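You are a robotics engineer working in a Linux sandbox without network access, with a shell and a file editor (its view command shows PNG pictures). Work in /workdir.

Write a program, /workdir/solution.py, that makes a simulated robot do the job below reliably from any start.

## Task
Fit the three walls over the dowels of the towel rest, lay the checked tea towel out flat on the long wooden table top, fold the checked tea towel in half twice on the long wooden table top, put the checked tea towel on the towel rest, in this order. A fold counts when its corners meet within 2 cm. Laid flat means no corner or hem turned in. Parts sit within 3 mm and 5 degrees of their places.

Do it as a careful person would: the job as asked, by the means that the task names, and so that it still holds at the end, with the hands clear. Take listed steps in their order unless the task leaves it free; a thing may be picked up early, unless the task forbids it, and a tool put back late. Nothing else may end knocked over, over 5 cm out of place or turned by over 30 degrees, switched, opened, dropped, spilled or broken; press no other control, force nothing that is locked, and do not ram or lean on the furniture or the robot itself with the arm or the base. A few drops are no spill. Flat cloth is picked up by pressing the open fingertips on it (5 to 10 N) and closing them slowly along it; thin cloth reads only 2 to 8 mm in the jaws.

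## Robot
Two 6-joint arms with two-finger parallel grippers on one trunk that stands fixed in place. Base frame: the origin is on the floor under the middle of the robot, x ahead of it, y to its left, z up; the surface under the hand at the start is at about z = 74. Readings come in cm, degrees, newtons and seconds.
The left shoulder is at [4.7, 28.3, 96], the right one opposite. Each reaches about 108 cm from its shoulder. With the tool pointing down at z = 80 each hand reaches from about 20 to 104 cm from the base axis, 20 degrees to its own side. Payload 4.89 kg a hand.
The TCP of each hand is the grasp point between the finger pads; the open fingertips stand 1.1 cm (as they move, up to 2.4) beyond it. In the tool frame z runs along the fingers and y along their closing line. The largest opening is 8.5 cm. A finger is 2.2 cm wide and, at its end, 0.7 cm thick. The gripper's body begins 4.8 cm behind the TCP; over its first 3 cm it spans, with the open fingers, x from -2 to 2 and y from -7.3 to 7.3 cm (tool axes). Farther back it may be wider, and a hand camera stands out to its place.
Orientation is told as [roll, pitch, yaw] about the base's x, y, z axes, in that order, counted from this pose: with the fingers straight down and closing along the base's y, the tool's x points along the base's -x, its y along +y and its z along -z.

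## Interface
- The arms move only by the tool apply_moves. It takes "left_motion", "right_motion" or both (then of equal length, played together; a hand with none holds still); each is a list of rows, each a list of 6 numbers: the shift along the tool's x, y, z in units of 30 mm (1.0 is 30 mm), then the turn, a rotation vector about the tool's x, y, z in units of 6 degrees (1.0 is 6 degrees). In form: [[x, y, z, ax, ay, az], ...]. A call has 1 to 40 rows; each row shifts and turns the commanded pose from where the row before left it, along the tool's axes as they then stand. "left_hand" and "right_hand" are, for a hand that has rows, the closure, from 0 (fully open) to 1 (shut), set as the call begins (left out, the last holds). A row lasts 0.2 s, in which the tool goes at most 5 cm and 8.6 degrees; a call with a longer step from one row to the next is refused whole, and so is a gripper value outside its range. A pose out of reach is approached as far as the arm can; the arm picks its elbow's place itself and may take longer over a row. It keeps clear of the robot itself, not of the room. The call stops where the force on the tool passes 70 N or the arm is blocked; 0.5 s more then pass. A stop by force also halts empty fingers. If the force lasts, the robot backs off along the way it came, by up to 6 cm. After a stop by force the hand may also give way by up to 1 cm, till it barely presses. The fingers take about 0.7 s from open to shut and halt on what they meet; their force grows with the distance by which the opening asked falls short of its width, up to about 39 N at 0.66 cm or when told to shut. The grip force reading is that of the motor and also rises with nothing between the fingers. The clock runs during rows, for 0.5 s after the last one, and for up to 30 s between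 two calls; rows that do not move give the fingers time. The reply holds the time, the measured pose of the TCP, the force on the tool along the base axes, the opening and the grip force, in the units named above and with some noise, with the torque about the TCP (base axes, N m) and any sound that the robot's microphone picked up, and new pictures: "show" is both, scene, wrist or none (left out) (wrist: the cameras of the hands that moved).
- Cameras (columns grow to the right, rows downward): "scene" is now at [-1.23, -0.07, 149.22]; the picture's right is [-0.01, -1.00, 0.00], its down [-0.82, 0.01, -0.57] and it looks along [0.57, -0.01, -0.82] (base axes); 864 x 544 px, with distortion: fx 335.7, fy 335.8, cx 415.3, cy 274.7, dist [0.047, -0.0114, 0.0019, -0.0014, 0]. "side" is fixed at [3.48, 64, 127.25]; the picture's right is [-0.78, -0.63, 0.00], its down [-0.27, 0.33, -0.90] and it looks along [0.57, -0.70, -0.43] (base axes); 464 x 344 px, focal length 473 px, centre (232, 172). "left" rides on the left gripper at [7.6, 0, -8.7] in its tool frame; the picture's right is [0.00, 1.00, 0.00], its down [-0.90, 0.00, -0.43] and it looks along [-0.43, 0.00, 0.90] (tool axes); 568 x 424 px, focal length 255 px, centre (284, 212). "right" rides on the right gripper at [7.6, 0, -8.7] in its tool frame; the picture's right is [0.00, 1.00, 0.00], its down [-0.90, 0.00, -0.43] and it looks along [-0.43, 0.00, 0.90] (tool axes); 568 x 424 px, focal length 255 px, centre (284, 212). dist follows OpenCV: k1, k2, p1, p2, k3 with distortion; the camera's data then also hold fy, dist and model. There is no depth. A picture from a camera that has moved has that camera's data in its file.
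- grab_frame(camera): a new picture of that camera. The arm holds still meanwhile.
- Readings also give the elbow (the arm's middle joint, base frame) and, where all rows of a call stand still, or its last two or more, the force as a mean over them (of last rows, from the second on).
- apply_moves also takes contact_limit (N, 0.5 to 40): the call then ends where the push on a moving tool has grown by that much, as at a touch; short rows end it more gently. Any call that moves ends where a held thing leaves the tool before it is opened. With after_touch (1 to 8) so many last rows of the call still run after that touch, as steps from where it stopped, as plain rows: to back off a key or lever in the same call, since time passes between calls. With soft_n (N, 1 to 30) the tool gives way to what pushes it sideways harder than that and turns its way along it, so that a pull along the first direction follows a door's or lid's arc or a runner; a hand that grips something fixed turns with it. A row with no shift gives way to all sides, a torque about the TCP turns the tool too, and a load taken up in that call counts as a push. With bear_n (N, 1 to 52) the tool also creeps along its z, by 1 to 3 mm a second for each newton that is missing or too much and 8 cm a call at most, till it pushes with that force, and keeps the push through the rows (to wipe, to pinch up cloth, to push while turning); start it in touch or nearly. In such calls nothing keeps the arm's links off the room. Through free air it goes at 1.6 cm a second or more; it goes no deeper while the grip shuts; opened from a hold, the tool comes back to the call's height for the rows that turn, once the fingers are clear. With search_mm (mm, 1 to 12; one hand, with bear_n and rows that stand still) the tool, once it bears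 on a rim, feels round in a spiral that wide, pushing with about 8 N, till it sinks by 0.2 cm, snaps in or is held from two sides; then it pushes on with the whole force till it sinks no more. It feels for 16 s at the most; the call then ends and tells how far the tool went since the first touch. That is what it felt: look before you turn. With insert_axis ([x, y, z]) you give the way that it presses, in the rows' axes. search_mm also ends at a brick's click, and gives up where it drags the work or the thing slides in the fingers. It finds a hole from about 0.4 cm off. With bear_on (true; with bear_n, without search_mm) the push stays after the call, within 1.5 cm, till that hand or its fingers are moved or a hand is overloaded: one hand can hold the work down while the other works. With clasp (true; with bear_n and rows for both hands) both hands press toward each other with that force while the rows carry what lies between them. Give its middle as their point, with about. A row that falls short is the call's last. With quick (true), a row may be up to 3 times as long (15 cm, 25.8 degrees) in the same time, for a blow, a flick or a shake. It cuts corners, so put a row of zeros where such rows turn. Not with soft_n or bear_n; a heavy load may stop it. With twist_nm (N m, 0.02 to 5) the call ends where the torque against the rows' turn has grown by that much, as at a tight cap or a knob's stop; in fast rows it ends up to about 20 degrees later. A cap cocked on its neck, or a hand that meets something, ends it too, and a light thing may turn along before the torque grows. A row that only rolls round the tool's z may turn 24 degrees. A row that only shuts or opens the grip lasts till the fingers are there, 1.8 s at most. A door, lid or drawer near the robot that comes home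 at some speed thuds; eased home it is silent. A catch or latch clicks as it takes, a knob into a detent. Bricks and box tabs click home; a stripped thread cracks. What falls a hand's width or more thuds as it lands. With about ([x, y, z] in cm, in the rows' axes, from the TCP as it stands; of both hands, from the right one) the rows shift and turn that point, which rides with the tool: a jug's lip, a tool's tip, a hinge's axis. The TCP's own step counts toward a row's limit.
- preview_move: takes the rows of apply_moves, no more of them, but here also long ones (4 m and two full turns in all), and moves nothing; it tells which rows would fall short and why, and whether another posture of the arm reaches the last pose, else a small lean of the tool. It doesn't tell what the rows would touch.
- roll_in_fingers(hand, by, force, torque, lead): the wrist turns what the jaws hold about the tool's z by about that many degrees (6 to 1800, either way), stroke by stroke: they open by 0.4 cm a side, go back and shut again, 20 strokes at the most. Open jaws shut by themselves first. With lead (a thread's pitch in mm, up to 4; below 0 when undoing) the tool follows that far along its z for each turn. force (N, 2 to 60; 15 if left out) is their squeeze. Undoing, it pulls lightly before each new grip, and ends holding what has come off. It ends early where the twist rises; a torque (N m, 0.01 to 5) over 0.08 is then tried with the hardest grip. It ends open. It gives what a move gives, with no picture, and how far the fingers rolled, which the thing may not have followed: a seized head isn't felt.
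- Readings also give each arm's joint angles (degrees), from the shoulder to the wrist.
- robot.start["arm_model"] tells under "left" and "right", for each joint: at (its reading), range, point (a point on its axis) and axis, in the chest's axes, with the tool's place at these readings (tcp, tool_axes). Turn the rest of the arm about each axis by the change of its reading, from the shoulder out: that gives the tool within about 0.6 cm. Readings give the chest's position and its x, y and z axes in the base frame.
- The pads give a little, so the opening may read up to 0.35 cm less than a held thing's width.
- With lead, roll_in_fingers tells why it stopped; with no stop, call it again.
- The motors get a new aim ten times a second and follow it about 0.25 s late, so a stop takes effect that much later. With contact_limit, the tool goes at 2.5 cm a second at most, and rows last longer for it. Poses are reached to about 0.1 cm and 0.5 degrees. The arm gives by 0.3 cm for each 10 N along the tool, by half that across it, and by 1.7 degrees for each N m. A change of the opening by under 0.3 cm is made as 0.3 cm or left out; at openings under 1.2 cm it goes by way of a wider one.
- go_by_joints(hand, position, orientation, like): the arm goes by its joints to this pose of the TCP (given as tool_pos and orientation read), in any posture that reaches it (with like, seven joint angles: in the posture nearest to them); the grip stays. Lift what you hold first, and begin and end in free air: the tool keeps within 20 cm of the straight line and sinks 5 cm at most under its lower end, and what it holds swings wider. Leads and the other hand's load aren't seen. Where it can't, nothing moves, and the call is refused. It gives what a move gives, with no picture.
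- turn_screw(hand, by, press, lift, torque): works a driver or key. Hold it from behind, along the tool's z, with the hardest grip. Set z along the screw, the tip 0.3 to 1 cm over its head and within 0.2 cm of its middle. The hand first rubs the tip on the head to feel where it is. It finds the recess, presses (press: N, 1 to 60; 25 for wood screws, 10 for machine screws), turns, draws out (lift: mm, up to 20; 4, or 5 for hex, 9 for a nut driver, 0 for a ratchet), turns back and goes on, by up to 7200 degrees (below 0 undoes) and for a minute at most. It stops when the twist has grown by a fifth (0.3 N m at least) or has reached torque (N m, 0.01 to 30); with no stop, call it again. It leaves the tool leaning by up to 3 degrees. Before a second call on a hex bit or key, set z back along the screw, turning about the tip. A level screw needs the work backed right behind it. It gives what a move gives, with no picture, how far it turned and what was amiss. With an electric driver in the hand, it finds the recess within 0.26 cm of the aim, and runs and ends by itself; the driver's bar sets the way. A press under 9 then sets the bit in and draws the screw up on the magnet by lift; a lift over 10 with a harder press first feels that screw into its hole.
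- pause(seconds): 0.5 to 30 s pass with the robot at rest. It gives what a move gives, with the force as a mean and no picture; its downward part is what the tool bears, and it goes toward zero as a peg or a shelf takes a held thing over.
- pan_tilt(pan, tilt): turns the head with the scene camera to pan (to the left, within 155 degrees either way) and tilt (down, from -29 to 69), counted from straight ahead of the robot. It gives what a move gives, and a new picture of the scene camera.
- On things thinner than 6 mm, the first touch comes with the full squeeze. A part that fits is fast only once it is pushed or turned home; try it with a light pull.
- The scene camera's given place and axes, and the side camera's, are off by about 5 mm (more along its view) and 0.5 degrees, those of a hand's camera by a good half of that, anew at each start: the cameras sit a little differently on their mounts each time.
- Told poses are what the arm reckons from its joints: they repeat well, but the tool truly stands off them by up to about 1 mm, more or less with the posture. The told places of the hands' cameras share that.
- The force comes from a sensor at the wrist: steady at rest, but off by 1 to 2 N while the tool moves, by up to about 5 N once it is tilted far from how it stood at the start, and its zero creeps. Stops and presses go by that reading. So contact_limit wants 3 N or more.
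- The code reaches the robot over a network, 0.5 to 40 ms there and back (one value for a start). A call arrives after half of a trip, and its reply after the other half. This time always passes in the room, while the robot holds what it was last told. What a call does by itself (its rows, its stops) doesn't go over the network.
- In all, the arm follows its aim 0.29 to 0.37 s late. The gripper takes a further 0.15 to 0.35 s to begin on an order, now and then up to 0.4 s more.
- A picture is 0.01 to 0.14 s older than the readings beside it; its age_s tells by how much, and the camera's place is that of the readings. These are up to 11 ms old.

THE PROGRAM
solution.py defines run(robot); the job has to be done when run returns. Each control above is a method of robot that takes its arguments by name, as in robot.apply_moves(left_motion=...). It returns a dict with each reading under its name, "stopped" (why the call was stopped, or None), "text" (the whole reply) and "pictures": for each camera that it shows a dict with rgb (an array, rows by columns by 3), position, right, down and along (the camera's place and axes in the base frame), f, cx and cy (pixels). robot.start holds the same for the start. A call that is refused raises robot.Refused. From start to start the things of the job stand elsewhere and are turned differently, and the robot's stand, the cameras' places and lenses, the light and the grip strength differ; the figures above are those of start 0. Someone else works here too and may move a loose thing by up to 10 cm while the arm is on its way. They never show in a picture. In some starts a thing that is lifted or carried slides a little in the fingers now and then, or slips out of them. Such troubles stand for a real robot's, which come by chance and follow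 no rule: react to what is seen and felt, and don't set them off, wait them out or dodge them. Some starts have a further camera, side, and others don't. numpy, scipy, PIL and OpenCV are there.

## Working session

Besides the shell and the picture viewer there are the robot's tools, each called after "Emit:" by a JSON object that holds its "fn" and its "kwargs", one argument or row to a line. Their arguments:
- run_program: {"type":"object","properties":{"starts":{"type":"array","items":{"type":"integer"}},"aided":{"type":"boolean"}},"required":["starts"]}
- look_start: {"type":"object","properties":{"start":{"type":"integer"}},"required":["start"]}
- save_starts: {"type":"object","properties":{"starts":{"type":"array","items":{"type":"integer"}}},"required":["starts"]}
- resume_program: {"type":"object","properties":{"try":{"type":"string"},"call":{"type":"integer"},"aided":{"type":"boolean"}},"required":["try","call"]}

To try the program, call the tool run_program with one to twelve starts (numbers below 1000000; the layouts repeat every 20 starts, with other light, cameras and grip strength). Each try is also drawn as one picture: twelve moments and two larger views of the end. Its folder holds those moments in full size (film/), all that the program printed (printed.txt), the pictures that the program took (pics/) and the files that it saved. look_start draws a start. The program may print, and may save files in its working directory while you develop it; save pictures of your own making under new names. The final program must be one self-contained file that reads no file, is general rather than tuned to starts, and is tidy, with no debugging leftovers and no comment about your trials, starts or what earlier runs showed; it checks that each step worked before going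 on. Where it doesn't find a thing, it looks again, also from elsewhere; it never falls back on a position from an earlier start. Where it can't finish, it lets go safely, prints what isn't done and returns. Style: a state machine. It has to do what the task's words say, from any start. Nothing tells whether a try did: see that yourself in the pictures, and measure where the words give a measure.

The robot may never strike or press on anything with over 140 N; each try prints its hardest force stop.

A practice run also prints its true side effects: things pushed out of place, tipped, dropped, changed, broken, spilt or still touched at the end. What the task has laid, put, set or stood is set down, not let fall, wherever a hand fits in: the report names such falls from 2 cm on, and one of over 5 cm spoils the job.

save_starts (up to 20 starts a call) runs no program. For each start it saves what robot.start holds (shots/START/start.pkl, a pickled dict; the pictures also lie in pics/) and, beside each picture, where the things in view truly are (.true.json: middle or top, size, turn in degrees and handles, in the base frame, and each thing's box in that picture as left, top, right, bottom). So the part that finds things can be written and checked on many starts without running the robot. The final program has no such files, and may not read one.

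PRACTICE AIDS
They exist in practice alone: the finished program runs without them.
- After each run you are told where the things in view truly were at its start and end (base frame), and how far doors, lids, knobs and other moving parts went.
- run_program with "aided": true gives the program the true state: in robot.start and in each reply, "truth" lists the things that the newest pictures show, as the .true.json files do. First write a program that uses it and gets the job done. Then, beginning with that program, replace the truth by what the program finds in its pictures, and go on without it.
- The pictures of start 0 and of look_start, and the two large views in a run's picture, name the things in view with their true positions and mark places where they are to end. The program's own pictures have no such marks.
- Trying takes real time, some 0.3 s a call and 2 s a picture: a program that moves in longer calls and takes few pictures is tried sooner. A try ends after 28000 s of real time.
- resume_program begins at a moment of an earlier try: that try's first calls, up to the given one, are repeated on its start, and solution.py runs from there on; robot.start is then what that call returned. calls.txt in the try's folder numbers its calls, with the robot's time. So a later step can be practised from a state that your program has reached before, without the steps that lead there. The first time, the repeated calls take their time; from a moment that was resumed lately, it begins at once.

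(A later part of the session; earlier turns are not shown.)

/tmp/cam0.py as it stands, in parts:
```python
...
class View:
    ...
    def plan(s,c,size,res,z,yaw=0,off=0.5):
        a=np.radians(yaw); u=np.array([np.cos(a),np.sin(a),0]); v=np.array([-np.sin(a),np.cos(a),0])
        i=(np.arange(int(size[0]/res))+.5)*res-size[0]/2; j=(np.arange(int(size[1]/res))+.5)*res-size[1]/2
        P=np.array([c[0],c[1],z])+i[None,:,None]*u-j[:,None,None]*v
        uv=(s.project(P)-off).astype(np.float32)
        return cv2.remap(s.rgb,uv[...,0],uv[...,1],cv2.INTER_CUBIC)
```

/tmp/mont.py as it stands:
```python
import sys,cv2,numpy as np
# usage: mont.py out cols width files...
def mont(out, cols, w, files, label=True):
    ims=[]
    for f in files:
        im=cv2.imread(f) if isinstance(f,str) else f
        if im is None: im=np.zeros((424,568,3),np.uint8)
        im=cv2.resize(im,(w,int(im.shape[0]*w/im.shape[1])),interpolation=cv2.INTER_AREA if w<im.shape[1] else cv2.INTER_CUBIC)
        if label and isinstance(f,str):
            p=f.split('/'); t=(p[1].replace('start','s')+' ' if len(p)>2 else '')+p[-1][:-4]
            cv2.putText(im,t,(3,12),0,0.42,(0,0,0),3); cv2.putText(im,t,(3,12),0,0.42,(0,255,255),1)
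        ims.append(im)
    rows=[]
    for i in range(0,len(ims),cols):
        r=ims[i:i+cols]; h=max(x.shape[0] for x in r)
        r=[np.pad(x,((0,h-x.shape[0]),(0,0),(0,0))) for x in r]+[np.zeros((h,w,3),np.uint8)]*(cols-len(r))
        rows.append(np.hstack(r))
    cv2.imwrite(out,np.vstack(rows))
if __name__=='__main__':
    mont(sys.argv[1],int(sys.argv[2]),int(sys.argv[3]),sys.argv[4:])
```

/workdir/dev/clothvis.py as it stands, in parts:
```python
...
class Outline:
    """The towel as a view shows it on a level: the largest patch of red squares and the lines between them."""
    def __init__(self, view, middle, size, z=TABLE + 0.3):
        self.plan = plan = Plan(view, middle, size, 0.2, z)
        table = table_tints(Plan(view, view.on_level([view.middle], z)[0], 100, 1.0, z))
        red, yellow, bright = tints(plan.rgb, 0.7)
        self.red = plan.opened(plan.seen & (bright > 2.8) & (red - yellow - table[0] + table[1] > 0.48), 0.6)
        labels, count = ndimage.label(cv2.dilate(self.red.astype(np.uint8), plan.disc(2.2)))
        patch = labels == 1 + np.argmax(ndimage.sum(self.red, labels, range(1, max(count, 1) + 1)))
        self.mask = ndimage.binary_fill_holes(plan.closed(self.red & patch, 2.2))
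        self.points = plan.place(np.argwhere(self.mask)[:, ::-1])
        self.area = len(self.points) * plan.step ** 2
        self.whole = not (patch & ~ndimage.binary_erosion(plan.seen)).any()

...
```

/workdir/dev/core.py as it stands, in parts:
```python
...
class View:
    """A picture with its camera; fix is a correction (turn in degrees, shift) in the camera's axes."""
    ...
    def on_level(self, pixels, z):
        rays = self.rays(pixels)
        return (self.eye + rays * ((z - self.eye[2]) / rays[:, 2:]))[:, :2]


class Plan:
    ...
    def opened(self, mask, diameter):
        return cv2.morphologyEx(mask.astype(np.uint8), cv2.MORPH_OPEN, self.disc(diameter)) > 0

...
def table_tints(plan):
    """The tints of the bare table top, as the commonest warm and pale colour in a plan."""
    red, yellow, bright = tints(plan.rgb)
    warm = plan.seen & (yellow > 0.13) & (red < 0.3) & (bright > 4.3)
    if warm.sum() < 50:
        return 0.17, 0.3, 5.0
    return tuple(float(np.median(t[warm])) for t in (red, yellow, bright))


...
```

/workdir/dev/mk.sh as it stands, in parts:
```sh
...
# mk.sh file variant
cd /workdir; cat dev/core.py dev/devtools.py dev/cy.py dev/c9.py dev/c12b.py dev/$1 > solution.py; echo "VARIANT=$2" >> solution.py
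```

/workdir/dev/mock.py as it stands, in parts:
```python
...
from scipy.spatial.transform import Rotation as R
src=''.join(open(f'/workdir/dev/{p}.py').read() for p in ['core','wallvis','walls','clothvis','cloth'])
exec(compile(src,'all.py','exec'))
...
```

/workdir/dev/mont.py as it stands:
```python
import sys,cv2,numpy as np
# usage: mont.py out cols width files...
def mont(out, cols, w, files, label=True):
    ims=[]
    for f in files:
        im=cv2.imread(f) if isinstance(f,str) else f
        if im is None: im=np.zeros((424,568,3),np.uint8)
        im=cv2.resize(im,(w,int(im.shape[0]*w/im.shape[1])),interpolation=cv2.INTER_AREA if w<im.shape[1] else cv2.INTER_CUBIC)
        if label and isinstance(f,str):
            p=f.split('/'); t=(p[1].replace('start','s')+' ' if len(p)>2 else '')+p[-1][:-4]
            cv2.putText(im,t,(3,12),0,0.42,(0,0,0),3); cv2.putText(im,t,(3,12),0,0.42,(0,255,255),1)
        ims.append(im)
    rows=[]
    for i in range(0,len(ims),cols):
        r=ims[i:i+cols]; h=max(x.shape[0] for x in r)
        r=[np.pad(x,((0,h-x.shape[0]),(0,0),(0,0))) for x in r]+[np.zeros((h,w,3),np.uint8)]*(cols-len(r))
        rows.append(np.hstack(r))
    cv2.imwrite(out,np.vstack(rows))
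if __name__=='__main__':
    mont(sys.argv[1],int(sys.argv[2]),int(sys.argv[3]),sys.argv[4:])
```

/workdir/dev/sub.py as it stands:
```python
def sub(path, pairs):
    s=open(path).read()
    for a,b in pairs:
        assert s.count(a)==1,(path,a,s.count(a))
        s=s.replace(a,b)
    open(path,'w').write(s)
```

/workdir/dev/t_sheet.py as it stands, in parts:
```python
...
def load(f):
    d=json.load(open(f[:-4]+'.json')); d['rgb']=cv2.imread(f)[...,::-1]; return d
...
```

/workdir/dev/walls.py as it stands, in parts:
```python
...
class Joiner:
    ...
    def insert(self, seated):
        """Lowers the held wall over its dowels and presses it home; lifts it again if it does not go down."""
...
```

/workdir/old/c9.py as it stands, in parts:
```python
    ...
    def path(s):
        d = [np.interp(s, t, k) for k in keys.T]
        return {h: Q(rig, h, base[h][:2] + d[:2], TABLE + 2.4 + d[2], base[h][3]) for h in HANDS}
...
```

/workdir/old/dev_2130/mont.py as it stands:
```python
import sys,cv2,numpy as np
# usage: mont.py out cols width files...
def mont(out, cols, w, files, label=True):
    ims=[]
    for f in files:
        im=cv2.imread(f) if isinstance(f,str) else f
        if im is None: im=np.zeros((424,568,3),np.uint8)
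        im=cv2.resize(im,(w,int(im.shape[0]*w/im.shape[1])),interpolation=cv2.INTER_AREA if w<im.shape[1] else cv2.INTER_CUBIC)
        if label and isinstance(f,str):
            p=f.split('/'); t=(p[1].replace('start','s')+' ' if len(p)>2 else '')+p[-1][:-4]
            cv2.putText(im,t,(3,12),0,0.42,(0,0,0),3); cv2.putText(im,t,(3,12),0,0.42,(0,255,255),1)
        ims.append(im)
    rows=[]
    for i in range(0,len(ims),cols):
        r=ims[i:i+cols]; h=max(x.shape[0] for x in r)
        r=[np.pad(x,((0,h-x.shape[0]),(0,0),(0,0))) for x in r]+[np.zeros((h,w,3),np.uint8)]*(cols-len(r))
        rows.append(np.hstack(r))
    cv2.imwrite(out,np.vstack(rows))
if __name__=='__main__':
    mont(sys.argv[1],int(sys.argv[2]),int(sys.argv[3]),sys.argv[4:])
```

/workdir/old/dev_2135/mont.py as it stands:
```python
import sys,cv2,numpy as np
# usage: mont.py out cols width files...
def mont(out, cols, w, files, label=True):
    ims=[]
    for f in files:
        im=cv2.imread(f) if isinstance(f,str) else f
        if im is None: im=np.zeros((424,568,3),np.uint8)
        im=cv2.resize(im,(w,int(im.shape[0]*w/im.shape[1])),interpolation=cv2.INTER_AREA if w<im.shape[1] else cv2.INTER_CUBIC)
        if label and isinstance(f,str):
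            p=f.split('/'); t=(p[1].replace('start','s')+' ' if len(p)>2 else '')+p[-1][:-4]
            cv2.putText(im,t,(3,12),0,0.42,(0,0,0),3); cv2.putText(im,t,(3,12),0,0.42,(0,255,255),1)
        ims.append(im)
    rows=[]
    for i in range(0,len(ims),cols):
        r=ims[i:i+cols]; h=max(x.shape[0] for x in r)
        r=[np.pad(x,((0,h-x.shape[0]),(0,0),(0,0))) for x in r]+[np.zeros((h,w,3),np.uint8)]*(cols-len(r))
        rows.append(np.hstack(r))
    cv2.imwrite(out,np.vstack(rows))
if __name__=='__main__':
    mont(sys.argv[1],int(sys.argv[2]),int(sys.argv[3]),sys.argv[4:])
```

```bash
cd /workdir && grep -n "^6[56][0-9]\.[0-9] " runs/062_start214/trace.txt | cut -c1-290 | head -16; ls runs/062_start214/film runs/062_start214/ | tail -42 | tr '\n' ' '; ls runs/062_start214/pics | grep png | tail -8; cat dev/devtools.py | sed -n 1,35p; ls shots | wc -l; for r in 206 210 213; do grep -B3 -A2 "squeezed" runs/062_start$r/log.txt | grep -v STATE | cut -c1-170 | sed -n 6,11p; done
```

```text
281:650.7 apply_moves [7] {'bear_n': 7.0} r [45.73  0.05 76.44 90.4   0.5  -0.2 ] F[ 0.3 -1.3  6.6] w4.51 g1  
282:652.2 apply_moves [1] {'bear_n': 7.0, 'right_hand': 0.7352941176470589} r [45.83  0.04 76.69 90.3   0.6  -0.5 ] F[ 3.  -0.3  9.1] w2.29 g2  
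283:657.9 apply_moves [1] {'bear_n': 7.0, 'right_hand': 1.0} r [45.74  0.09 76.71 90.3   0.3  -0.3 ] F[-1.9 -1.2  7.5] w0.52 g8  
284:658.9 apply_moves [2] {'right_hand': 1.0} r [45.72  0.03 78.45 90.3   0.1  -0.1 ] F[ 0.3 -0.1 -0.2] w0.52 g8  
285:661.6 apply_moves [10] {} r [ 45.08   6.42  90.01  90.6  -44.7   -0.47] F[ 1.3 -1.4 -1.2] w0.52 g8  
286:664.2 apply_moves [11] {'left_hand': 0.23529411764705888} l [ 45.01  18.39  79.7  -89.47 -45.1   -0.11] F[ 0.3  1.3 -1. ] w6.51 g0 stopped in row 11 (right hand): the force on the tool passed its limit at 70 N (the readings are from after the stop); the commanded pose is now the measur
288:665.4 apply_moves [1] {'left_hand': 0.3529411764705882} l [ 45.02  18.4   79.69 -89.51 -45.1    0.  ] F[-0.1  1.2 -0.8] w5.51 g0  
290:666.9 apply_moves [20] {} l [ 45.03  18.43  88.9  -89.47 -45.3   -0.11] F[ 0.9  1.9 -5.5] w5.51 g0  
292:667.8 apply_moves [1] {'left_hand': 0.3529411764705882} l [ 45.05  18.43  88.91 -89.47 -45.4   -0.11] F[ 0.4  1.4 -3.4] w5.51 g0  
294:668.7 apply_moves [18] {} l [ 45.05  18.43  88.91 -89.47 -45.4   -0.11] F[ 0.   1.8 -3.1] w5.51 g0  
296:669.5 apply_moves [1] {'left_hand': 0.3529411764705882} l [ 45.05  18.43  88.91 -89.47 -45.4   -0.11] F[ 0.   1.7 -2.9] w5.51 g0  
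sk_016_close.png sk_017_close.png sk_018_snap2.png sk_019_survey.png sk_020_close.png sk_021_close.png sk_022_survey.png sk_023_close.png sk_024_close.png sk_025_survey.png sk_026_close.png sk_027_close.png sk_028_close.png sk_029_close.png sk_030_survey.png sk_031_close.png sk_032_close.png sk_033_close.png sk_034_close.png sk_035_unmoved.png sk_036_unmoved.png sk_037_survey.png sk_038_unmoved.png sk_039_survey.png sk_040_unmoved.png solution.py stray_001.pkl trace.txt  runs/062_start214/film: 00_0s.png 01_37s.png 02_62s.png 03_99s.png 04_145s.png 05_182s.png 06_254s.png 07_303s.png 08_402s.png 09_553s.png 10_601s.png 11_684s.png 360_right.png
368_scene.png
374_left.png
376_right.png
388_left.png
394_scene.png
402_left.png
404_right.png
import time as _time, pickle as _pickle
np.set_printoptions(precision=2, suppress=True, linewidth=220)
_LOG = open("log.txt", "w")
_T0 = _time.time()
_STATE = {"calls": 0, "t": 0.0}
def note(*a):
    print("[%4.0f|%5.1f]" % (_time.time() - _T0, _STATE["t"]), *[("%.2f" % x if isinstance(x, float) else x) for x in a], file=_LOG); _LOG.flush()
_TR = open("trace.txt", "w")
def trace(rig, control, arguments):
    n = rig.now; _STATE["t"] = n["time"]
    hs = [h for h in HANDS if h + "_motion" in arguments]
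    o = {k: v for k, v in arguments.items() if not k.endswith("motion")}
    print("%.1f" % n["time"], control, [len(arguments[h + "_motion"]) for h in hs], o, *["%s %s F%s w%.2f g%.0f" % (h[0], rig.pose(h), rig.force(h), rig.opening(h), n[h + "_grasp_force"]) for h in hs], n["stopped"] or "", n.get("sound", ""), file=_TR); _TR.flush()
    extra = [l for l in n["text"].split("\n") if not l.startswith(("time", "left", "right", "chest", "head"))]
    if extra: print("     ", extra, file=_TR)
def truth_of(rig, name="checked tea towel", camera="scene", key=None):
    r = rig.robot.grab_frame(camera=camera)
    t = [t for t in r.get("truth", []) if t["name"] == name and (key is None or key in t)]
    return t[0] if t else None
def corners_of(rig, tag, camera="scene"):
    t = truth_of(rig, camera=camera)
    if t is None and camera == "scene":
        t = truth_of(rig, camera="left")
    if t is None:
        note(tag, "no truth"); return None
    note(tag, t["own_corners"], t["lies_open"], t.get("top_z"))
    return np.array(t["own_corners"])

def patch_start(robot):
    if "left_tool_pos" not in robot.start:
        robot.start.update({k: v for k, v in robot.pause(seconds=0.5).items() if k not in robot.start})
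    if "arm_model" not in robot.start:
        robot.start["arm_model"] = {"left": {"point": [[6, 42, 0]]}, "right": {"point": [[6, -42, 0]]}}

_N = {"n": 0}
20
[1856|549.3]    pinched 4.50 () [('right', 0.32, 43.4)]
[1892|554.8]    tent [[57.7, 10.3, 74.1], [56.8, 11.2, 74.1], [57.7, 10.2, 74.7], [58.3, 9.8, 74.7]] 0.16 90.00 gaps [1.3, 0.7, 1.0, 1.5, 0.6, 2.1]
[1914|557.8]    squeezed 0.32 43.70
[1974|566.0]    over [[65.7, 18.1, 81.2], [64.8, 18.3, 82.1], [67.2, 17.8, 82.2], [67.3, 17.8, 81.3]] 0.06 96.30 gaps [1.3, 0.9, 1.6, 2.5, 1.8, 2.7]
--
[2095|602.5]    pinched 4.50 () [('right', 0.32, 44.4)]
[2162|676.6]    pinched 4.50 () [('right', 0.47, 14.6)]
[2214|682.0]    tent [[72.6, 23.5, 74.1], [72.1, 24.1, 74.1], [72.8, 22.8, 74.7], [72.9, 23.0, 74.5]] 0.16 89.90 gaps [0.8, 0.3, 0.7, 1.6, 0.9, 1.4]
[2228|684.7]    squeezed 0.47 23.00
[2287|693.0]    over [[81.7, 30.2, 81.4], [81.2, 30.4, 81.8], [82.8, 29.9, 82.2], [82.5, 29.9, 81.2]] 0.06 96.20 gaps [0.7, 1.0, 0.9, 1.7, 1.4, 1.5]
--
[2404|730.4]    pinched 4.50 () [('right', 0.4, 23.3)]
[2145|619.9]    pinched 4.50 () [('right', 0.31, 42.7)]
[2180|625.4]    tent [[62.0, 16.8, 74.7], [61.8, 17.5, 74.8], [61.3, 17.5, 74.1], [61.8, 16.4, 74.3]] 0.17 89.70 gaps [0.7, 1.2, 0.6, 0.9, 1.2, 1.2]
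[2194|628.4]    squeezed 0.48 42.80
[2236|636.7]    over [[71.8, 23.2, 81.1], [73.8, 23.0, 82.0], [69.3, 23.8, 81.5], [71.3, 23.0, 81.1]] 0.07 95.80 gaps [2.2, 2.2, 0.5, 4.6, 2.6, 2.7]
--
[2344|673.3]    pinched 4.50 () [('right', 0.36, 43.6)]
```

View /workdir/runs/062_start214/film.png

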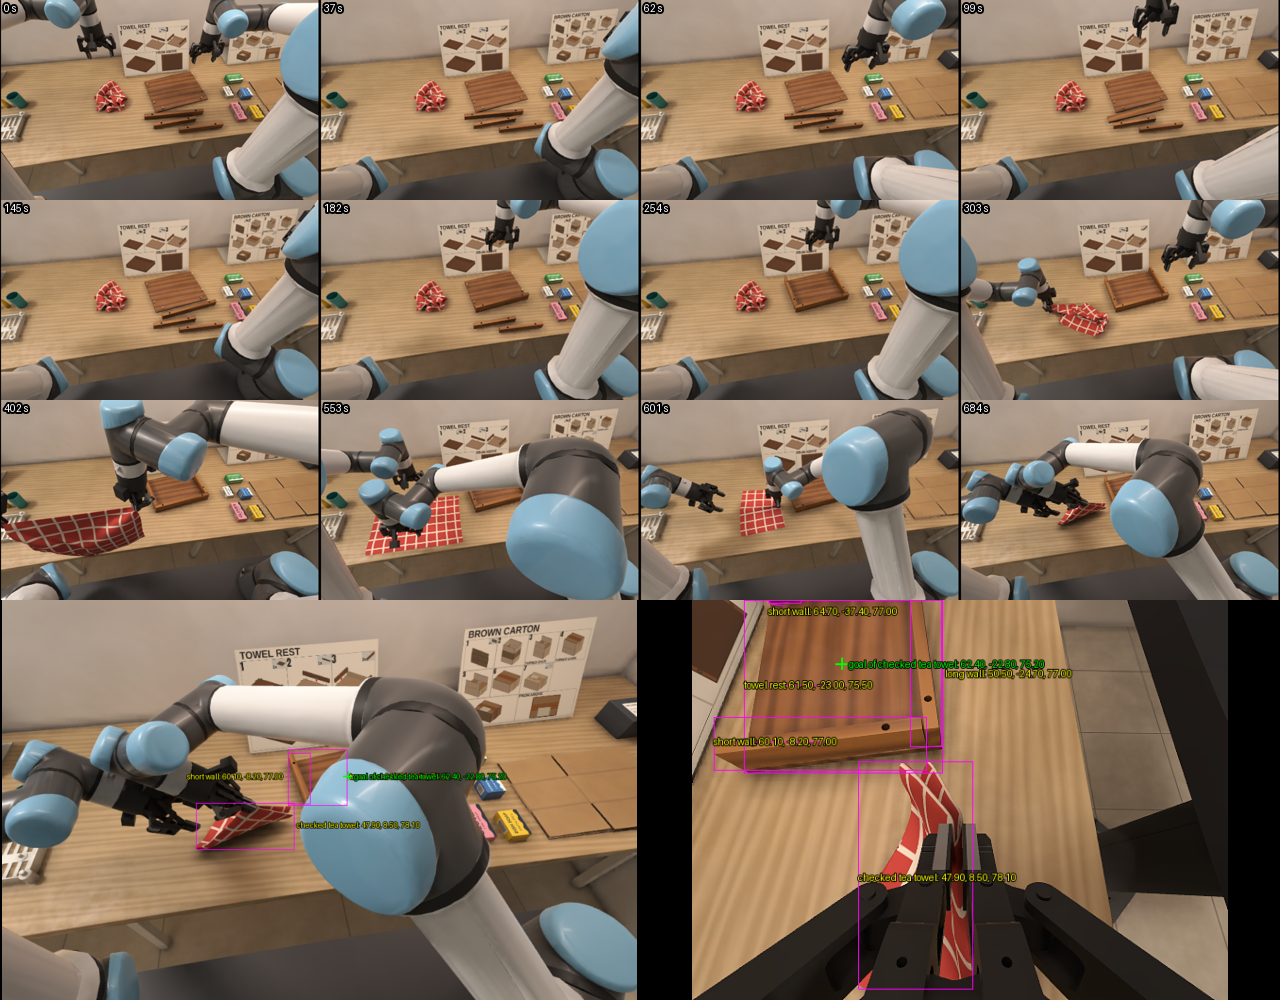

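```bash
cd /workdir && python3 dev/folds.py 062 2>&1 | cut -c1-220 | tail -30; awk -F'[|\\]]' '$2+0>355 && $2+0<580' runs/062_start219/log.txt | grep -v "STATE survey\|STATE check" | cut -c1-200; ls runs/062_start219/sk_* | sed -n 8,45p | xargs -n1 basename | tr '\n' ' '; python3 dev/mont.py /tmp/m.png 4 380 $(ls runs/062_start219/sk_*survey*.png | sed -n '4,8p;11,17p')
```

```text
062_start206 flat z [0.1 0.1 0.1 0.1] top 74.60 open 0.99
     half  [([0.0, -0.3, -0.1], [0.2, 0.3]), ([0.0, 0.5, 0.2], [0.3, 0.1])] top 75.60 ['0.27', '0.24']
     along dx [ 0.2 -1.1  0.2  0.9] dy [-0.1  0.3 -0.1 -0.2] z [0.1 0.1 0.7 0.8] max3 2.2 max2 2.1 top 75.90 ['0.32', '0.68']
     en_up dx [ 0.4 -1.4  0.8  0.1] dy [-0.1  0.4 -0.1 -0.2] z [0.1 0.1 0.7 0.8] max3 2.4 max2 2.3 top 76.00 ['0.32', '0.32']
     _rest dx [-0.6  0.2 -0.3  0.6] dy [-0.   0.2  0.1 -0.2] z [1.3 1.5 2.  2.1] max3 1.5 max2 1.2 top 76.90 ['0.32', '0.35']
062_start210 flat z [0.1 0.1 0.1 0.1] top 74.40 open 1.00
     half  [([0.0, -0.2, -0.2], [0.1, 0.3]), ([-0.1, 0.2, 0.2], [0.3, 0.1])] top 75.10 ['0.28', '0.33']
     along dx [-0.  -0.7  0.4  0.4] dy [ 0.1  0.3 -0.2 -0.3] z [0.1 0.1 0.5 0.7] max3 1.4 max2 1.3 top 75.80 ['0.4', '0.47']
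     en_up dx [-1.   0.4  0.7 -0. ] dy [ 0.4  0.1 -0.4 -0.1] z [0.1 0.3 0.4 0.5] max3 1.9 max2 1.9 top 75.60 ['0.47', '0.47']
     _rest dx [-0.6  0.2  0.5 -0.2] dy [-0.2  0.4 -0.2  0. ] z [1.3 1.5 1.7 1.8] max3 1.2 max2 1.1 top 77.00 ['0.4', '0.40']
062_start213 flat z [0.1 0.2 0.1 0.5] top 74.70 open 1.00
     half  [([0.0, -0.7, 0.0], [0.1, 0.1]), ([0.1, 0.9, 0.3], [0.6, 0.3])] top 75.50 ['0.28', '0.25']
     along dx [-0.5  0.3  0.4 -0.2] dy [ 0.2 -0.6 -0.2  0.6] z [0.1 0.3 0.6 0.8] max3 1.4 max2 1.3 top 75.80 ['0.28', '0.48']
     en_up dx [-0.7  0.4  0.4 -0.2] dy [ 0.4 -0.4 -0.3  0.3] z [0.1 0.4 0.6 0.8] max3 1.4 max2 1.4 top 75.70 ['0.31', '0.48']
     _rest dx [-0.5  0.5  0.1 -0. ] dy [ 1.  -0.8  0.1 -0.3] z [1.3 1.8 1.9 2. ] max3 2.1 max2 2.1 top 77.20 ['0.36', '0.45']
062_start214 flat z [0.4 0.1 0.2 0.1] top 74.60 open 1.00
     half  [([-0.1, -0.1, -0.2], [0.3, 0.5]), ([0.2, 0.2, 0.1], [0.2, 0.1])] top 75.30 ['0.3', '0.3']
     along dx [-0.8  0.   0.7  0.1] dy [-0.  -0.  -0.   0.1] z [0.1 0.4 0.7 0.8] max3 1.6 max2 1.5 top 75.70 ['0.41', '0.52']
[1184|359.3]    seen [[46.5, -0.1, 74.1], [43.8, 42.6, 74.1], [70.8, 45.3, 75.4], [71.1, 4.3, 74.5]] 0.89 77.10 gaps [42.8, 41.0, 25.0, 27.2, 51.5, 47.0]
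[1184|359.3] sheet [27.29 43.62] dent 2.44 [56.66 23.07  2.73] area 1119.08
[1184|359.3]    corners [3, 1, 0, 3] narrow 25.2 skew 2.32
[1184|359.3] STATE lay_again
[1184|359.3]    side -1 trailing -1
[1257|377.2]    pinched 5.10 () [('right', 0.28, 15.2), ('left', 0.24, 39.8)]
[1294|382.1]    stretched 42.92 [-0.4 -2.2  0.2] [0.8 2.5 1. ]
[1337|388.3]    snap settled [[-0.7, -22.5, -3.4], [-0.1, 21.0, -3.3], [0.3, 22.1, -22.5], [-1.7, -21.7, -21.8]]
[1431|408.8]    seen [[35.4, 2.5, 74.1], [37.2, 44.7, 74.1], [57.8, 46.7, 75.0], [57.6, 2.6, 74.1]] 0.77 75.00 gaps [42.2, 44.1, 22.2, 20.7, 49.6, 46.8]
[1431|408.8] sheet [22.35 44.37] dent 1.71 [46.89 24.56  0.29] area 968.92
[1431|408.8]    corners [3, 1, 3, 3] narrow 21.0 skew 1.84
[1431|408.8] STATE pull_diagonals
[1491|420.9]    smoothed 6.23 [ 0.  -2.9  3.5] [-0.7  2.6  4.8]
[1509|429.2]    seen [[34.7, 5.8, 74.1], [38.8, 46.8, 74.1], [61.1, 43.8, 75.2], [59.1, 1.1, 74.1]] 0.84 76.40 gaps [41.2, 42.8, 24.8, 22.5, 46.3, 50.0]
[1545|440.9]    smoothed 7.78 [-2.1 -2.   6.2] [1.9 2.2 5.5]
[1556|449.2]    seen [[33.3, 2.8, 74.1], [35.4, 45.6, 74.1], [63.2, 45.9, 74.6], [58.8, 3.0, 74.1]] 0.90 75.90 gaps [42.9, 43.1, 25.5, 27.8, 52.5, 48.6]
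[1556|449.2] sheet [28.04 43.55] dent 2.21 [47.34 24.56 -2.14] area 1148.40
[1556|449.2]    corners [0, 1, 3, 3] narrow 24.9 skew 2.62
[1556|449.2] STATE lay_again
[1556|449.2]    side 1 trailing 1
[1615|467.5]    pinched 5.10 () [('right', 0.24, 39.9), ('left', 0.28, 12.4)]
[1634|472.2]    stretched 42.79 [-0.7 -2.9  0.5] [0.2 2.5 1.3]
[1660|478.3]    snap settled [[-0.5, -22.5, -22.4], [1.9, 20.8, -22.0], [2.0, 22.1, -3.2], [0.0, -21.9, -3.6]]
[1729|499.1]    seen [[47.7, 1.7, 74.1], [47.5, 46.0, 74.1], [69.6, 46.4, 74.6], [69.1, 2.8, 74.1]] 0.77 75.50 gaps [44.3, 43.6, 21.4, 22.1, 49.8, 48.3]
[1729|499.1] sheet [22.29 44.43] dent 0.92 [58.32 24.13  0.29] area 968.60
[1729|499.1]    corners [3, 3, 1, 3] narrow 20.7 skew 0.96
[1729|499.1] STATE pull_diagonals
[1766|512.1]    smoothed 5.50 [ 0.  -0.2  4.7] [-1.   1.9  4.8]
[1780|520.7]    seen [[49.1, 4.2, 74.1], [46.3, 45.6, 74.1], [67.5, 44.3, 75.2], [70.7, 1.5, 74.1]] 0.68 75.20 gaps [41.5, 42.9, 21.8, 21.3, 44.1, 50.4]
[1821|532.7]    smoothed 9.68 [-0.9 -2.8  6.3] [2.6 3.2 5.9]
[1836|540.8]    seen [[47.6, 1.9, 74.1], [46.7, 44.3, 74.1], [68.7, 49.2, 74.6], [68.1, 5.3, 74.1]] 0.72 75.90 gaps [42.4, 43.9, 20.8, 22.5, 51.8, 44.5]
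[1836|540.8] sheet [22.03 45.39] dent 3.65 [58.44 25.45  0.94] area 904.20
[1836|540.8]    corners [3, 3, 1, 3] narrow 20.3 skew 7.34
[1836|540.8] STATE pull_hems
[1861|551.9]    smoothed 1.15 [-1.6 -2.2  3.6] [-0.6  2.6  5. ]
[1902|566.2]    smoothed 1.25 [ 1.1 -5.6  7.6] [1.9 3.2 5.2]
[1915|574.1]    seen [[47.0, 2.0, 74.1], [46.1, 46.4, 74.1], [69.8, 48.1, 74.6], [69.4, 4.0, 74.1]] 0.80 76.10 gaps [44.4, 44.1, 22.5, 23.8, 51.4, 48.4]
[1915|574.1] sheet [23.77 44.57] dent 2.05 [58.48 24.94  1.19] area 1020.80
[1915|574.1]    corners [3, 3, 1, 3] narrow 21.8 skew 3.20
[1915|574.1] STATE draw_out
sk_008_close.png sk_009_snap2.png sk_010_survey.png sk_011_close.png sk_012_close.png sk_013_snap2.png sk_014_survey.png sk_015_close.png sk_016_close.png sk_017_close.png sk_018_close.png sk_019_snap2.png sk_020_survey.png sk_021_close.png sk_022_close.png sk_023_survey.png sk_024_close.png sk_025_close.png sk_026_survey.png sk_027_close.png sk_028_close.png sk_029_close.png sk_030_close.png sk_031_snap2.png sk_032_survey.png sk_033_close.png sk_034_close.png sk_035_survey.png sk_036_close.png sk_037_close.png sk_038_survey.png sk_039_close.png sk_040_close.png sk_041_close.png sk_042_close.png sk_043_survey.png sk_044_close.png sk_045_survey.png 
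```

View /tmp/m.png

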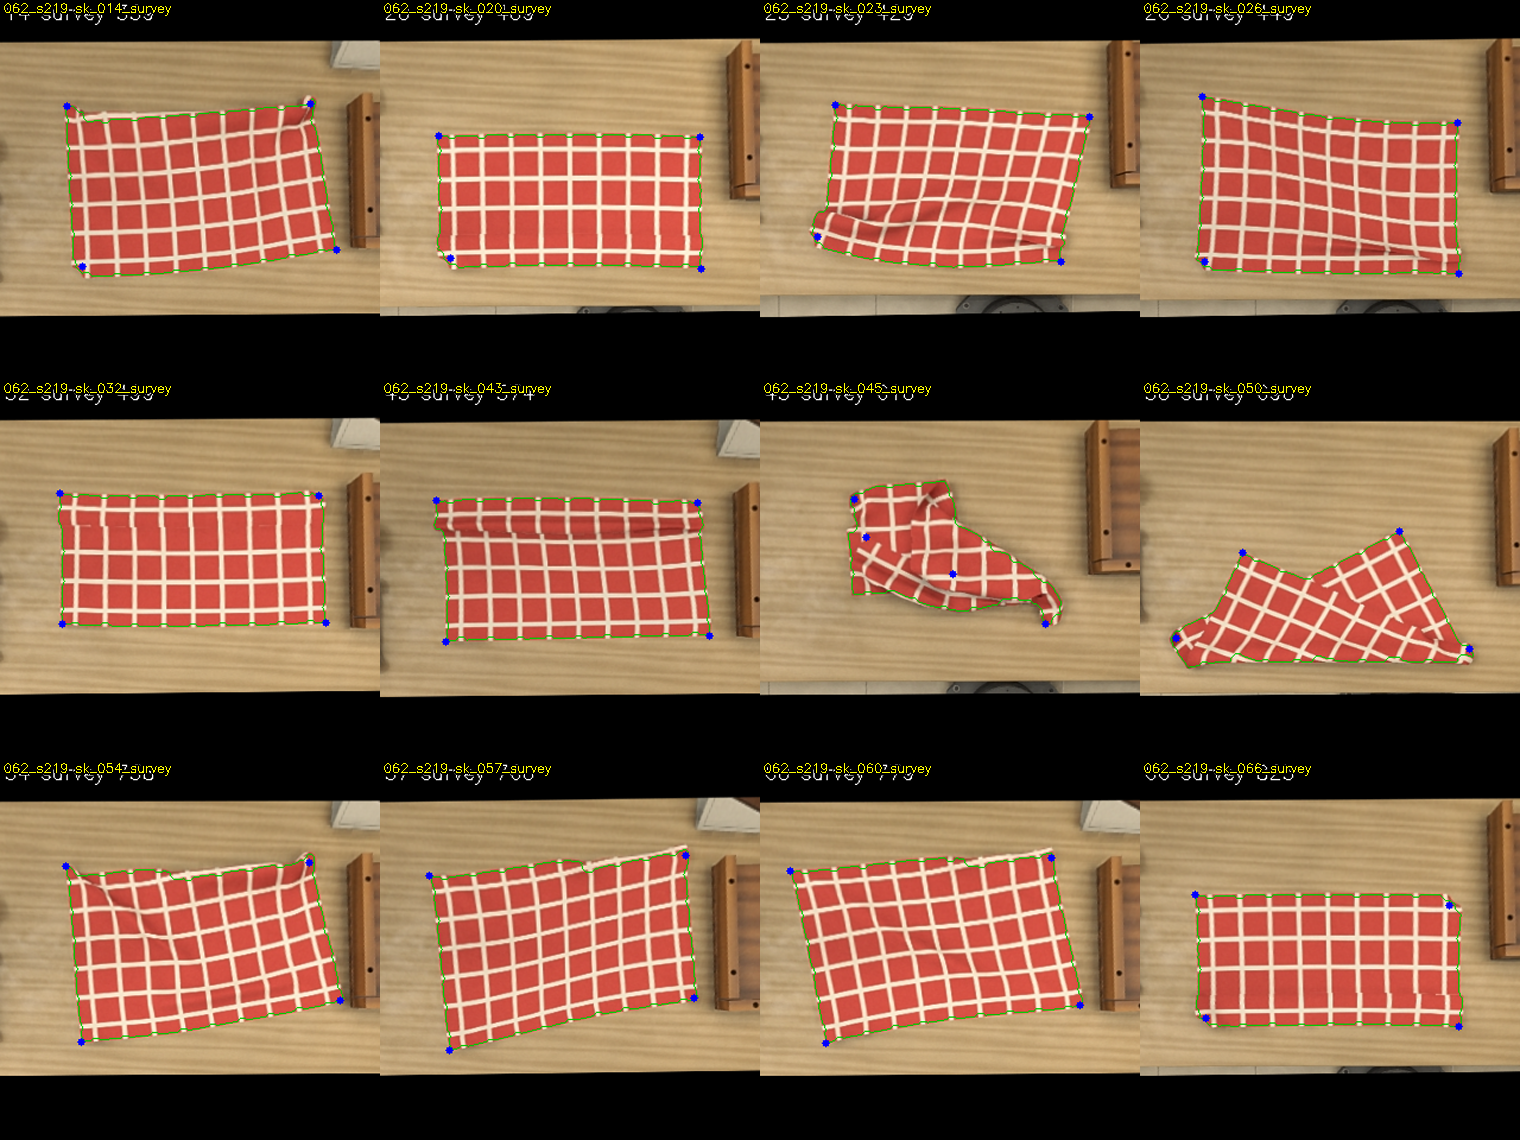

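```bash
cd /workdir && cat > /tmp/ex.py <<'EOF'
import glob,cv2,numpy as np,re
rows={}
for d in sorted(glob.glob('runs/0*_start*')):
    s=int(d.split('start')[1])
    if s in rows: continue
    r=[]
    for c in ('left','right','scene'):
        im=cv2.imread(f'{d}/pics/000_{c}.png')
        if im is None: break
        r.append(np.percentile(im[:243].reshape(-1,3)[:,::-1],70,axis=0).astype(int))
    if len(r)==3: rows[s]=r
print(len(rows))
for k,c in enumerate(('left','right','scene')):
    o=sorted(rows,key=lambda s:rows[s][k].sum())
    print(c,[(s,rows[s][k].tolist()) for s in o[:3]+o[-6:]])
EOF
python3 /tmp/ex.py; cat runs/062_start201/pics/254_left.json | head -c 600; python3 dev/mont.py /tmp/m.png 4 380 runs/062_start201/pics/{000_left,000_right,000_scene,011_left,254_left,256_left,474_left,250_right}.png; sed -n 1,135p dev/wallvis.py
```

```text
72
left [(16, [159, 134, 103]), (98, [169, 138, 101]), (36, [164, 139, 109]), (128, [227, 206, 167]), (2, [249, 209, 164]), (111, [240, 215, 175]), (213, [253, 210, 168]), (77, [255, 225, 179]), (201, [255, 255, 243])]
right [(101, [132, 111, 81]), (1, [138, 119, 90]), (81, [151, 129, 98]), (107, [214, 188, 145]), (10, [211, 185, 153]), (90, [226, 190, 145]), (105, [230, 196, 147]), (42, [248, 197, 142]), (77, [233, 200, 154])]
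scene [(41, [139, 140, 137]), (36, [145, 140, 134]), (210, [136, 142, 141]), (190, [213, 205, 193]), (206, [218, 203, 190]), (9, [214, 203, 195]), (77, [215, 210, 200]), (30, [232, 216, 205]), (140, [226, 217, 212])]
{"position": [42.27, 17.18, 125.93], "right": [-0.0021, 1.0, -0.0002], "down": [0.9018, 0.0021, 0.432], "along": [0.432, 0.0007, -0.9018], "f": 255.0, "cx": 284.0, "cy": 212.0, "age_s": 0.05}

# ---------------------------------------------------------------- finding the rest and its walls

PLATE_SIZE = np.array([31.4, 24.0])
PLATE_TOP = TABLE + 1.2
DOWEL_TOP = TABLE + 3.0
WALL_HEIGHT = 3.6
WALL_THICKNESS = 1.6
HOLE_RADIUS = 0.45
DOWEL_RADIUS = 0.38
HOLE_SPAN = {"long": 23.0, "short": 14.0}
WALL_OVERHANG = 4.0
# Each wall's dowels in the rest's frame, whose y points from the open side to the long wall.
SEATS = (("long", np.array([[-11.5, 11.1], [11.5, 11.1]])),
         ("short", np.array([[-14.8, -7.9], [-14.8, 6.1]])),
         ("short", np.array([[14.8, -7.9], [14.8, 6.1]])))
DOWELS = np.vstack([dowels for _, dowels in SEATS])


class Wall:
    """A wall of a kind, placed by the two points over its holes."""

    def __init__(self, kind, holes):
        self.kind, self.holes = kind, np.asarray(holes)
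        self.frame = np.append(self.holes.mean(0), bearing(self.holes[1] - self.holes[0]))
        self.middle = self.frame[:2]
        self.length = HOLE_SPAN[kind] + 2 * WALL_OVERHANG

    @classmethod
    def at(cls, kind, frame):
        return cls(kind, placed(frame, [[-HOLE_SPAN[kind] / 2, 0], [HOLE_SPAN[kind] / 2, 0]]))

    def spine(self):
        return placed(self.frame, np.outer(np.linspace(-0.5, 0.5, 41), [self.length, 0]))

    def distance(self, points):
        """How far points lie from the wall's middle line."""
        return np.linalg.norm(np.maximum(np.abs(seen_from(self.frame, points)) - [self.length / 2, 0], 0), axis=-1)


def off_plate(rest, points):
    """How far points lie outside the rest's plate; inside it is below zero."""
    return np.max(np.abs(seen_from(rest, points)) - PLATE_SIZE / 2, axis=-1)


def dark_wood(plan, table):
    red, yellow, bright = tints(plan.rgb)
    red, yellow = red - table[0], yellow - table[1]
    return (plan.seen & (red > 0.04) & (red < 0.5) & (red - 0.4 * yellow > 0.075) & (yellow > -0.2)
            & (bright > 3.0))


def ring_response(plan, radius):
    """At each cell, how steadily the picture darkens outward across a circle of that radius (-1 to 1)."""
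    bright = tints(plan.rgb, 0.04 / plan.step)[2]
    slopes = [cv2.Sobel(bright, cv2.CV_32F, 1 - i, i, scale=0.125 / plan.step) for i in range(2)]
    size = np.hypot(*slopes) + 0.6
    reach = int((radius + 0.2) / plan.step) + 1
    offsets = np.meshgrid(*[np.arange(-reach, reach + 1) * plan.step] * 2)
    distance = np.hypot(*offsets) + 1e-6
    ring = np.exp(-0.5 * ((distance - radius) / max(0.05, 0.6 * plan.step)) ** 2)
    return -sum(cv2.filter2D(slope / size, -1, (ring / ring.sum() * offset / distance).astype(np.float32))
                for slope, offset in zip(slopes, offsets)) * plan.seen


def find_disc(view, near, z, radius, sign, within):
    """The middle of a pale (sign 1) or dark (sign -1) disc on the level z near a place, or None."""
    plan = Plan(view, near, 2 * (within + radius + 0.3), 0.025, z)
    response = sign * ring_response(plan, radius)
    rows, columns = np.indices(response.shape)
    response[np.linalg.norm(plan.place(np.dstack([columns, rows])) - near, axis=-1) > within] = -1
    row, column = np.unravel_index(response.argmax(), response.shape)
    place = plan.place([column, row])
    if response[row, column] < 0.42 or plan.sample(ndimage.minimum_filter(plan.seen, 41), [place])[0] < 1:
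        return None
    peak = np.maximum(response - 0.9 * response[row, column], 0) * (np.hypot(rows - row, columns - column) < 8)
    return plan.place(ndimage.center_of_mass(peak)[::-1])


def fit_frame(local, found, stretch):
    """The frame (x, y, turn) that best carries local points onto found ones, and each point's miss.

    The found points may lie wider or closer by the share stretch.
    """
    a, b = local - local.mean(0), found - found.mean(0)
    local = local * np.clip(np.linalg.norm(b) / np.linalg.norm(a), 1 - stretch, 1 + stretch)
    turn = bearing([np.sum(a * b), np.sum(a[:, 0] * b[:, 1] - a[:, 1] * b[:, 0])])
    frame = np.append(found.mean(0) - placed([0, 0, turn], local.mean(0)), turn)
    return frame, np.linalg.norm(placed(frame, local) - found, axis=1)


def find_pegs(view, frame, fitted, within):
    """Where a view shows the six dowels, or the holes over them where a wall is fitted: index -> point."""
    found = {}
    for index, near in enumerate(placed(frame, DOWELS)):
        z, radius, sign = ((PLATE_TOP + WALL_HEIGHT, HOLE_RADIUS, -1) if index // 2 in fitted
                           else (DOWEL_TOP, DOWEL_RADIUS, 1))
        place = find_disc(view, near, z, radius, sign, within)
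        if place is not None:
            found[index] = np.append(place, z)
    return found


def frame_from_pegs(found, tolerance, stretch=0.0):
    """The rest's frame from the most pegs that agree on it (three at least), and those pegs."""
    for count in range(len(found), 2, -1):
        for chosen in itertools.combinations(found, count):
            frame, misses = fit_frame(DOWELS[list(chosen)], np.array([found[i][:2] for i in chosen]), stretch)
            if misses.max() < tolerance:
                return frame, {i: found[i] for i in chosen}
    return None, {}


def find_rectangle(plan, mask, size, margin):
    """The frame of the rectangle of this size that a mask fills best within a bare margin, and how well (up to 1)."""
    signed = np.where(plan.seen, 2.0 * mask - 1, 0).astype(np.float32)
    reach = int((np.linalg.norm(size) / 2 + 1.5 * margin) / plan.step) + 1
    best = (0.0, None)
    for turn in range(0, 180, 3):
        kernel = np.zeros((2 * reach + 1, 2 * reach + 1), np.float32)
        for rim, weight in ((margin, -1.0), (0.0, 1.0)):
            outline = placed([0, 0, turn], (np.asarray(size) / 2 + rim) * QUADRANTS)
            cv2.fillConvexPoly(kernel, np.round(outline / plan.step + reach).astype(np.int32), weight)
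        _, score, _, cell = cv2.minMaxLoc(cv2.filter2D(signed, -1, kernel / np.abs(kernel).sum(),
                                                       borderType=cv2.BORDER_CONSTANT))
        if score > best[0]:
            best = (score, np.append(plan.place(cell), turn))
    return best[1], best[0]


def find_plate(view):
    """The rough frame of the rest's plate, which may be half a turn out, or None."""
    plan = Plan(view, (65, -10), (110, 150), 0.3, PLATE_TOP)
    frame, score = find_rectangle(plan, dark_wood(plan, table_tints(plan)), PLATE_SIZE, 2.0)
```

View /tmp/m.png

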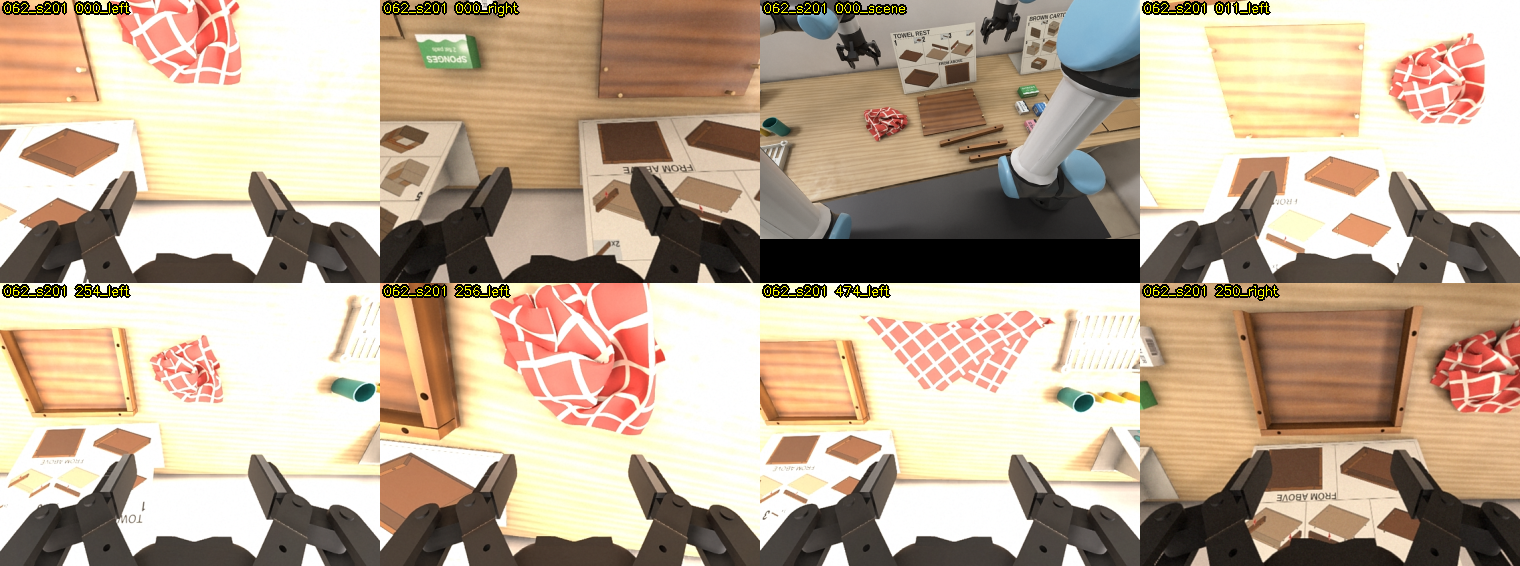

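```bash
cd /workdir && python3 - <<'EOF'
import sys; sys.path.insert(0,'dev')
from sub import sub
sub('dev/clothvis.py',[('''        self.red = plan.opened(plan.seen & (bright > 2.8) & (red - yellow - table[0] + table[1] > 0.48), 0.6)
''','''        overexposed = (plan.rgb[..., 0] > 248) & (red - yellow > 0.13) & (table[2] > 5.4)
        self.red = plan.opened(plan.seen & (bright > 2.8) & ((red - yellow - table[0] + table[1] > 0.48) | overexposed), 0.6)
''')])
sub('dev/core.py',[('''    warm = plan.seen & (yellow > 0.13) & (red < 0.3) & (bright > 4.3)
''','''    warm = plan.seen & (yellow > 0.13) & (red < 0.3) & (bright > 4.3)
''')])
s=open('dev/clothvis.py').read()
s=s.replace('''        overexposed = (plan.rgb[..., 0] > 248) & (red - yellow > 0.13) & (table[2] > 5.4)
''','''        overexposed = (plan.rgb[..., 0] > 248) & (red - yellow > 0.13) & (np.percentile(view.rgb[..., 1], 80) > 248)
''')
open('dev/clothvis.py','w').write(s)
EOF
cat > /tmp/ov.py <<'EOF'
import json,sys,glob,cv2,numpy as np
exec(''.join(open(f'/workdir/dev/{p}.py').read() for p in ['core','wallvis','walls','clothvis']))
def view(f,rows=243):
    p=json.load(open(f[:-4]+'.json')); p['rgb']=cv2.imread(f)[...,::-1]; return View(p,rows=rows)
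fs=[f for f in sorted(glob.glob('/workdir/runs/062_start201/pics/*_left.png')) if int(f.split('/')[-1][:3])>253]
ims=[]
for f in fs[::3][:24]:
    v=view(f); c=v.on_level([[284,130]],74.3)[0]; h=v.eye[2]-74
    o=Outline(v,c,70 if h>40 else 30)
    im=o.plan.rgb[...,::-1].astype(np.uint8).copy()
    cv2.drawContours(im,cv2.findContours(o.mask.astype(np.uint8),0,1)[0],-1,(0,140,0),1)
    im=cv2.resize(im,(250,250)); cv2.putText(im,'%s %.0f %d'%(f[-12:-9],o.area,o.whole),(3,14),0,.5,(255,0,0),1); ims.append(im)
while len(ims)%6: ims.append(ims[0]*0)
cv2.imwrite('/tmp/m.png',np.vstack([np.hstack(ims[i:i+6]) for i in range(0,len(ims),6)]))
EOF
python3 /tmp/ov.py
```

```text
(no output)
```

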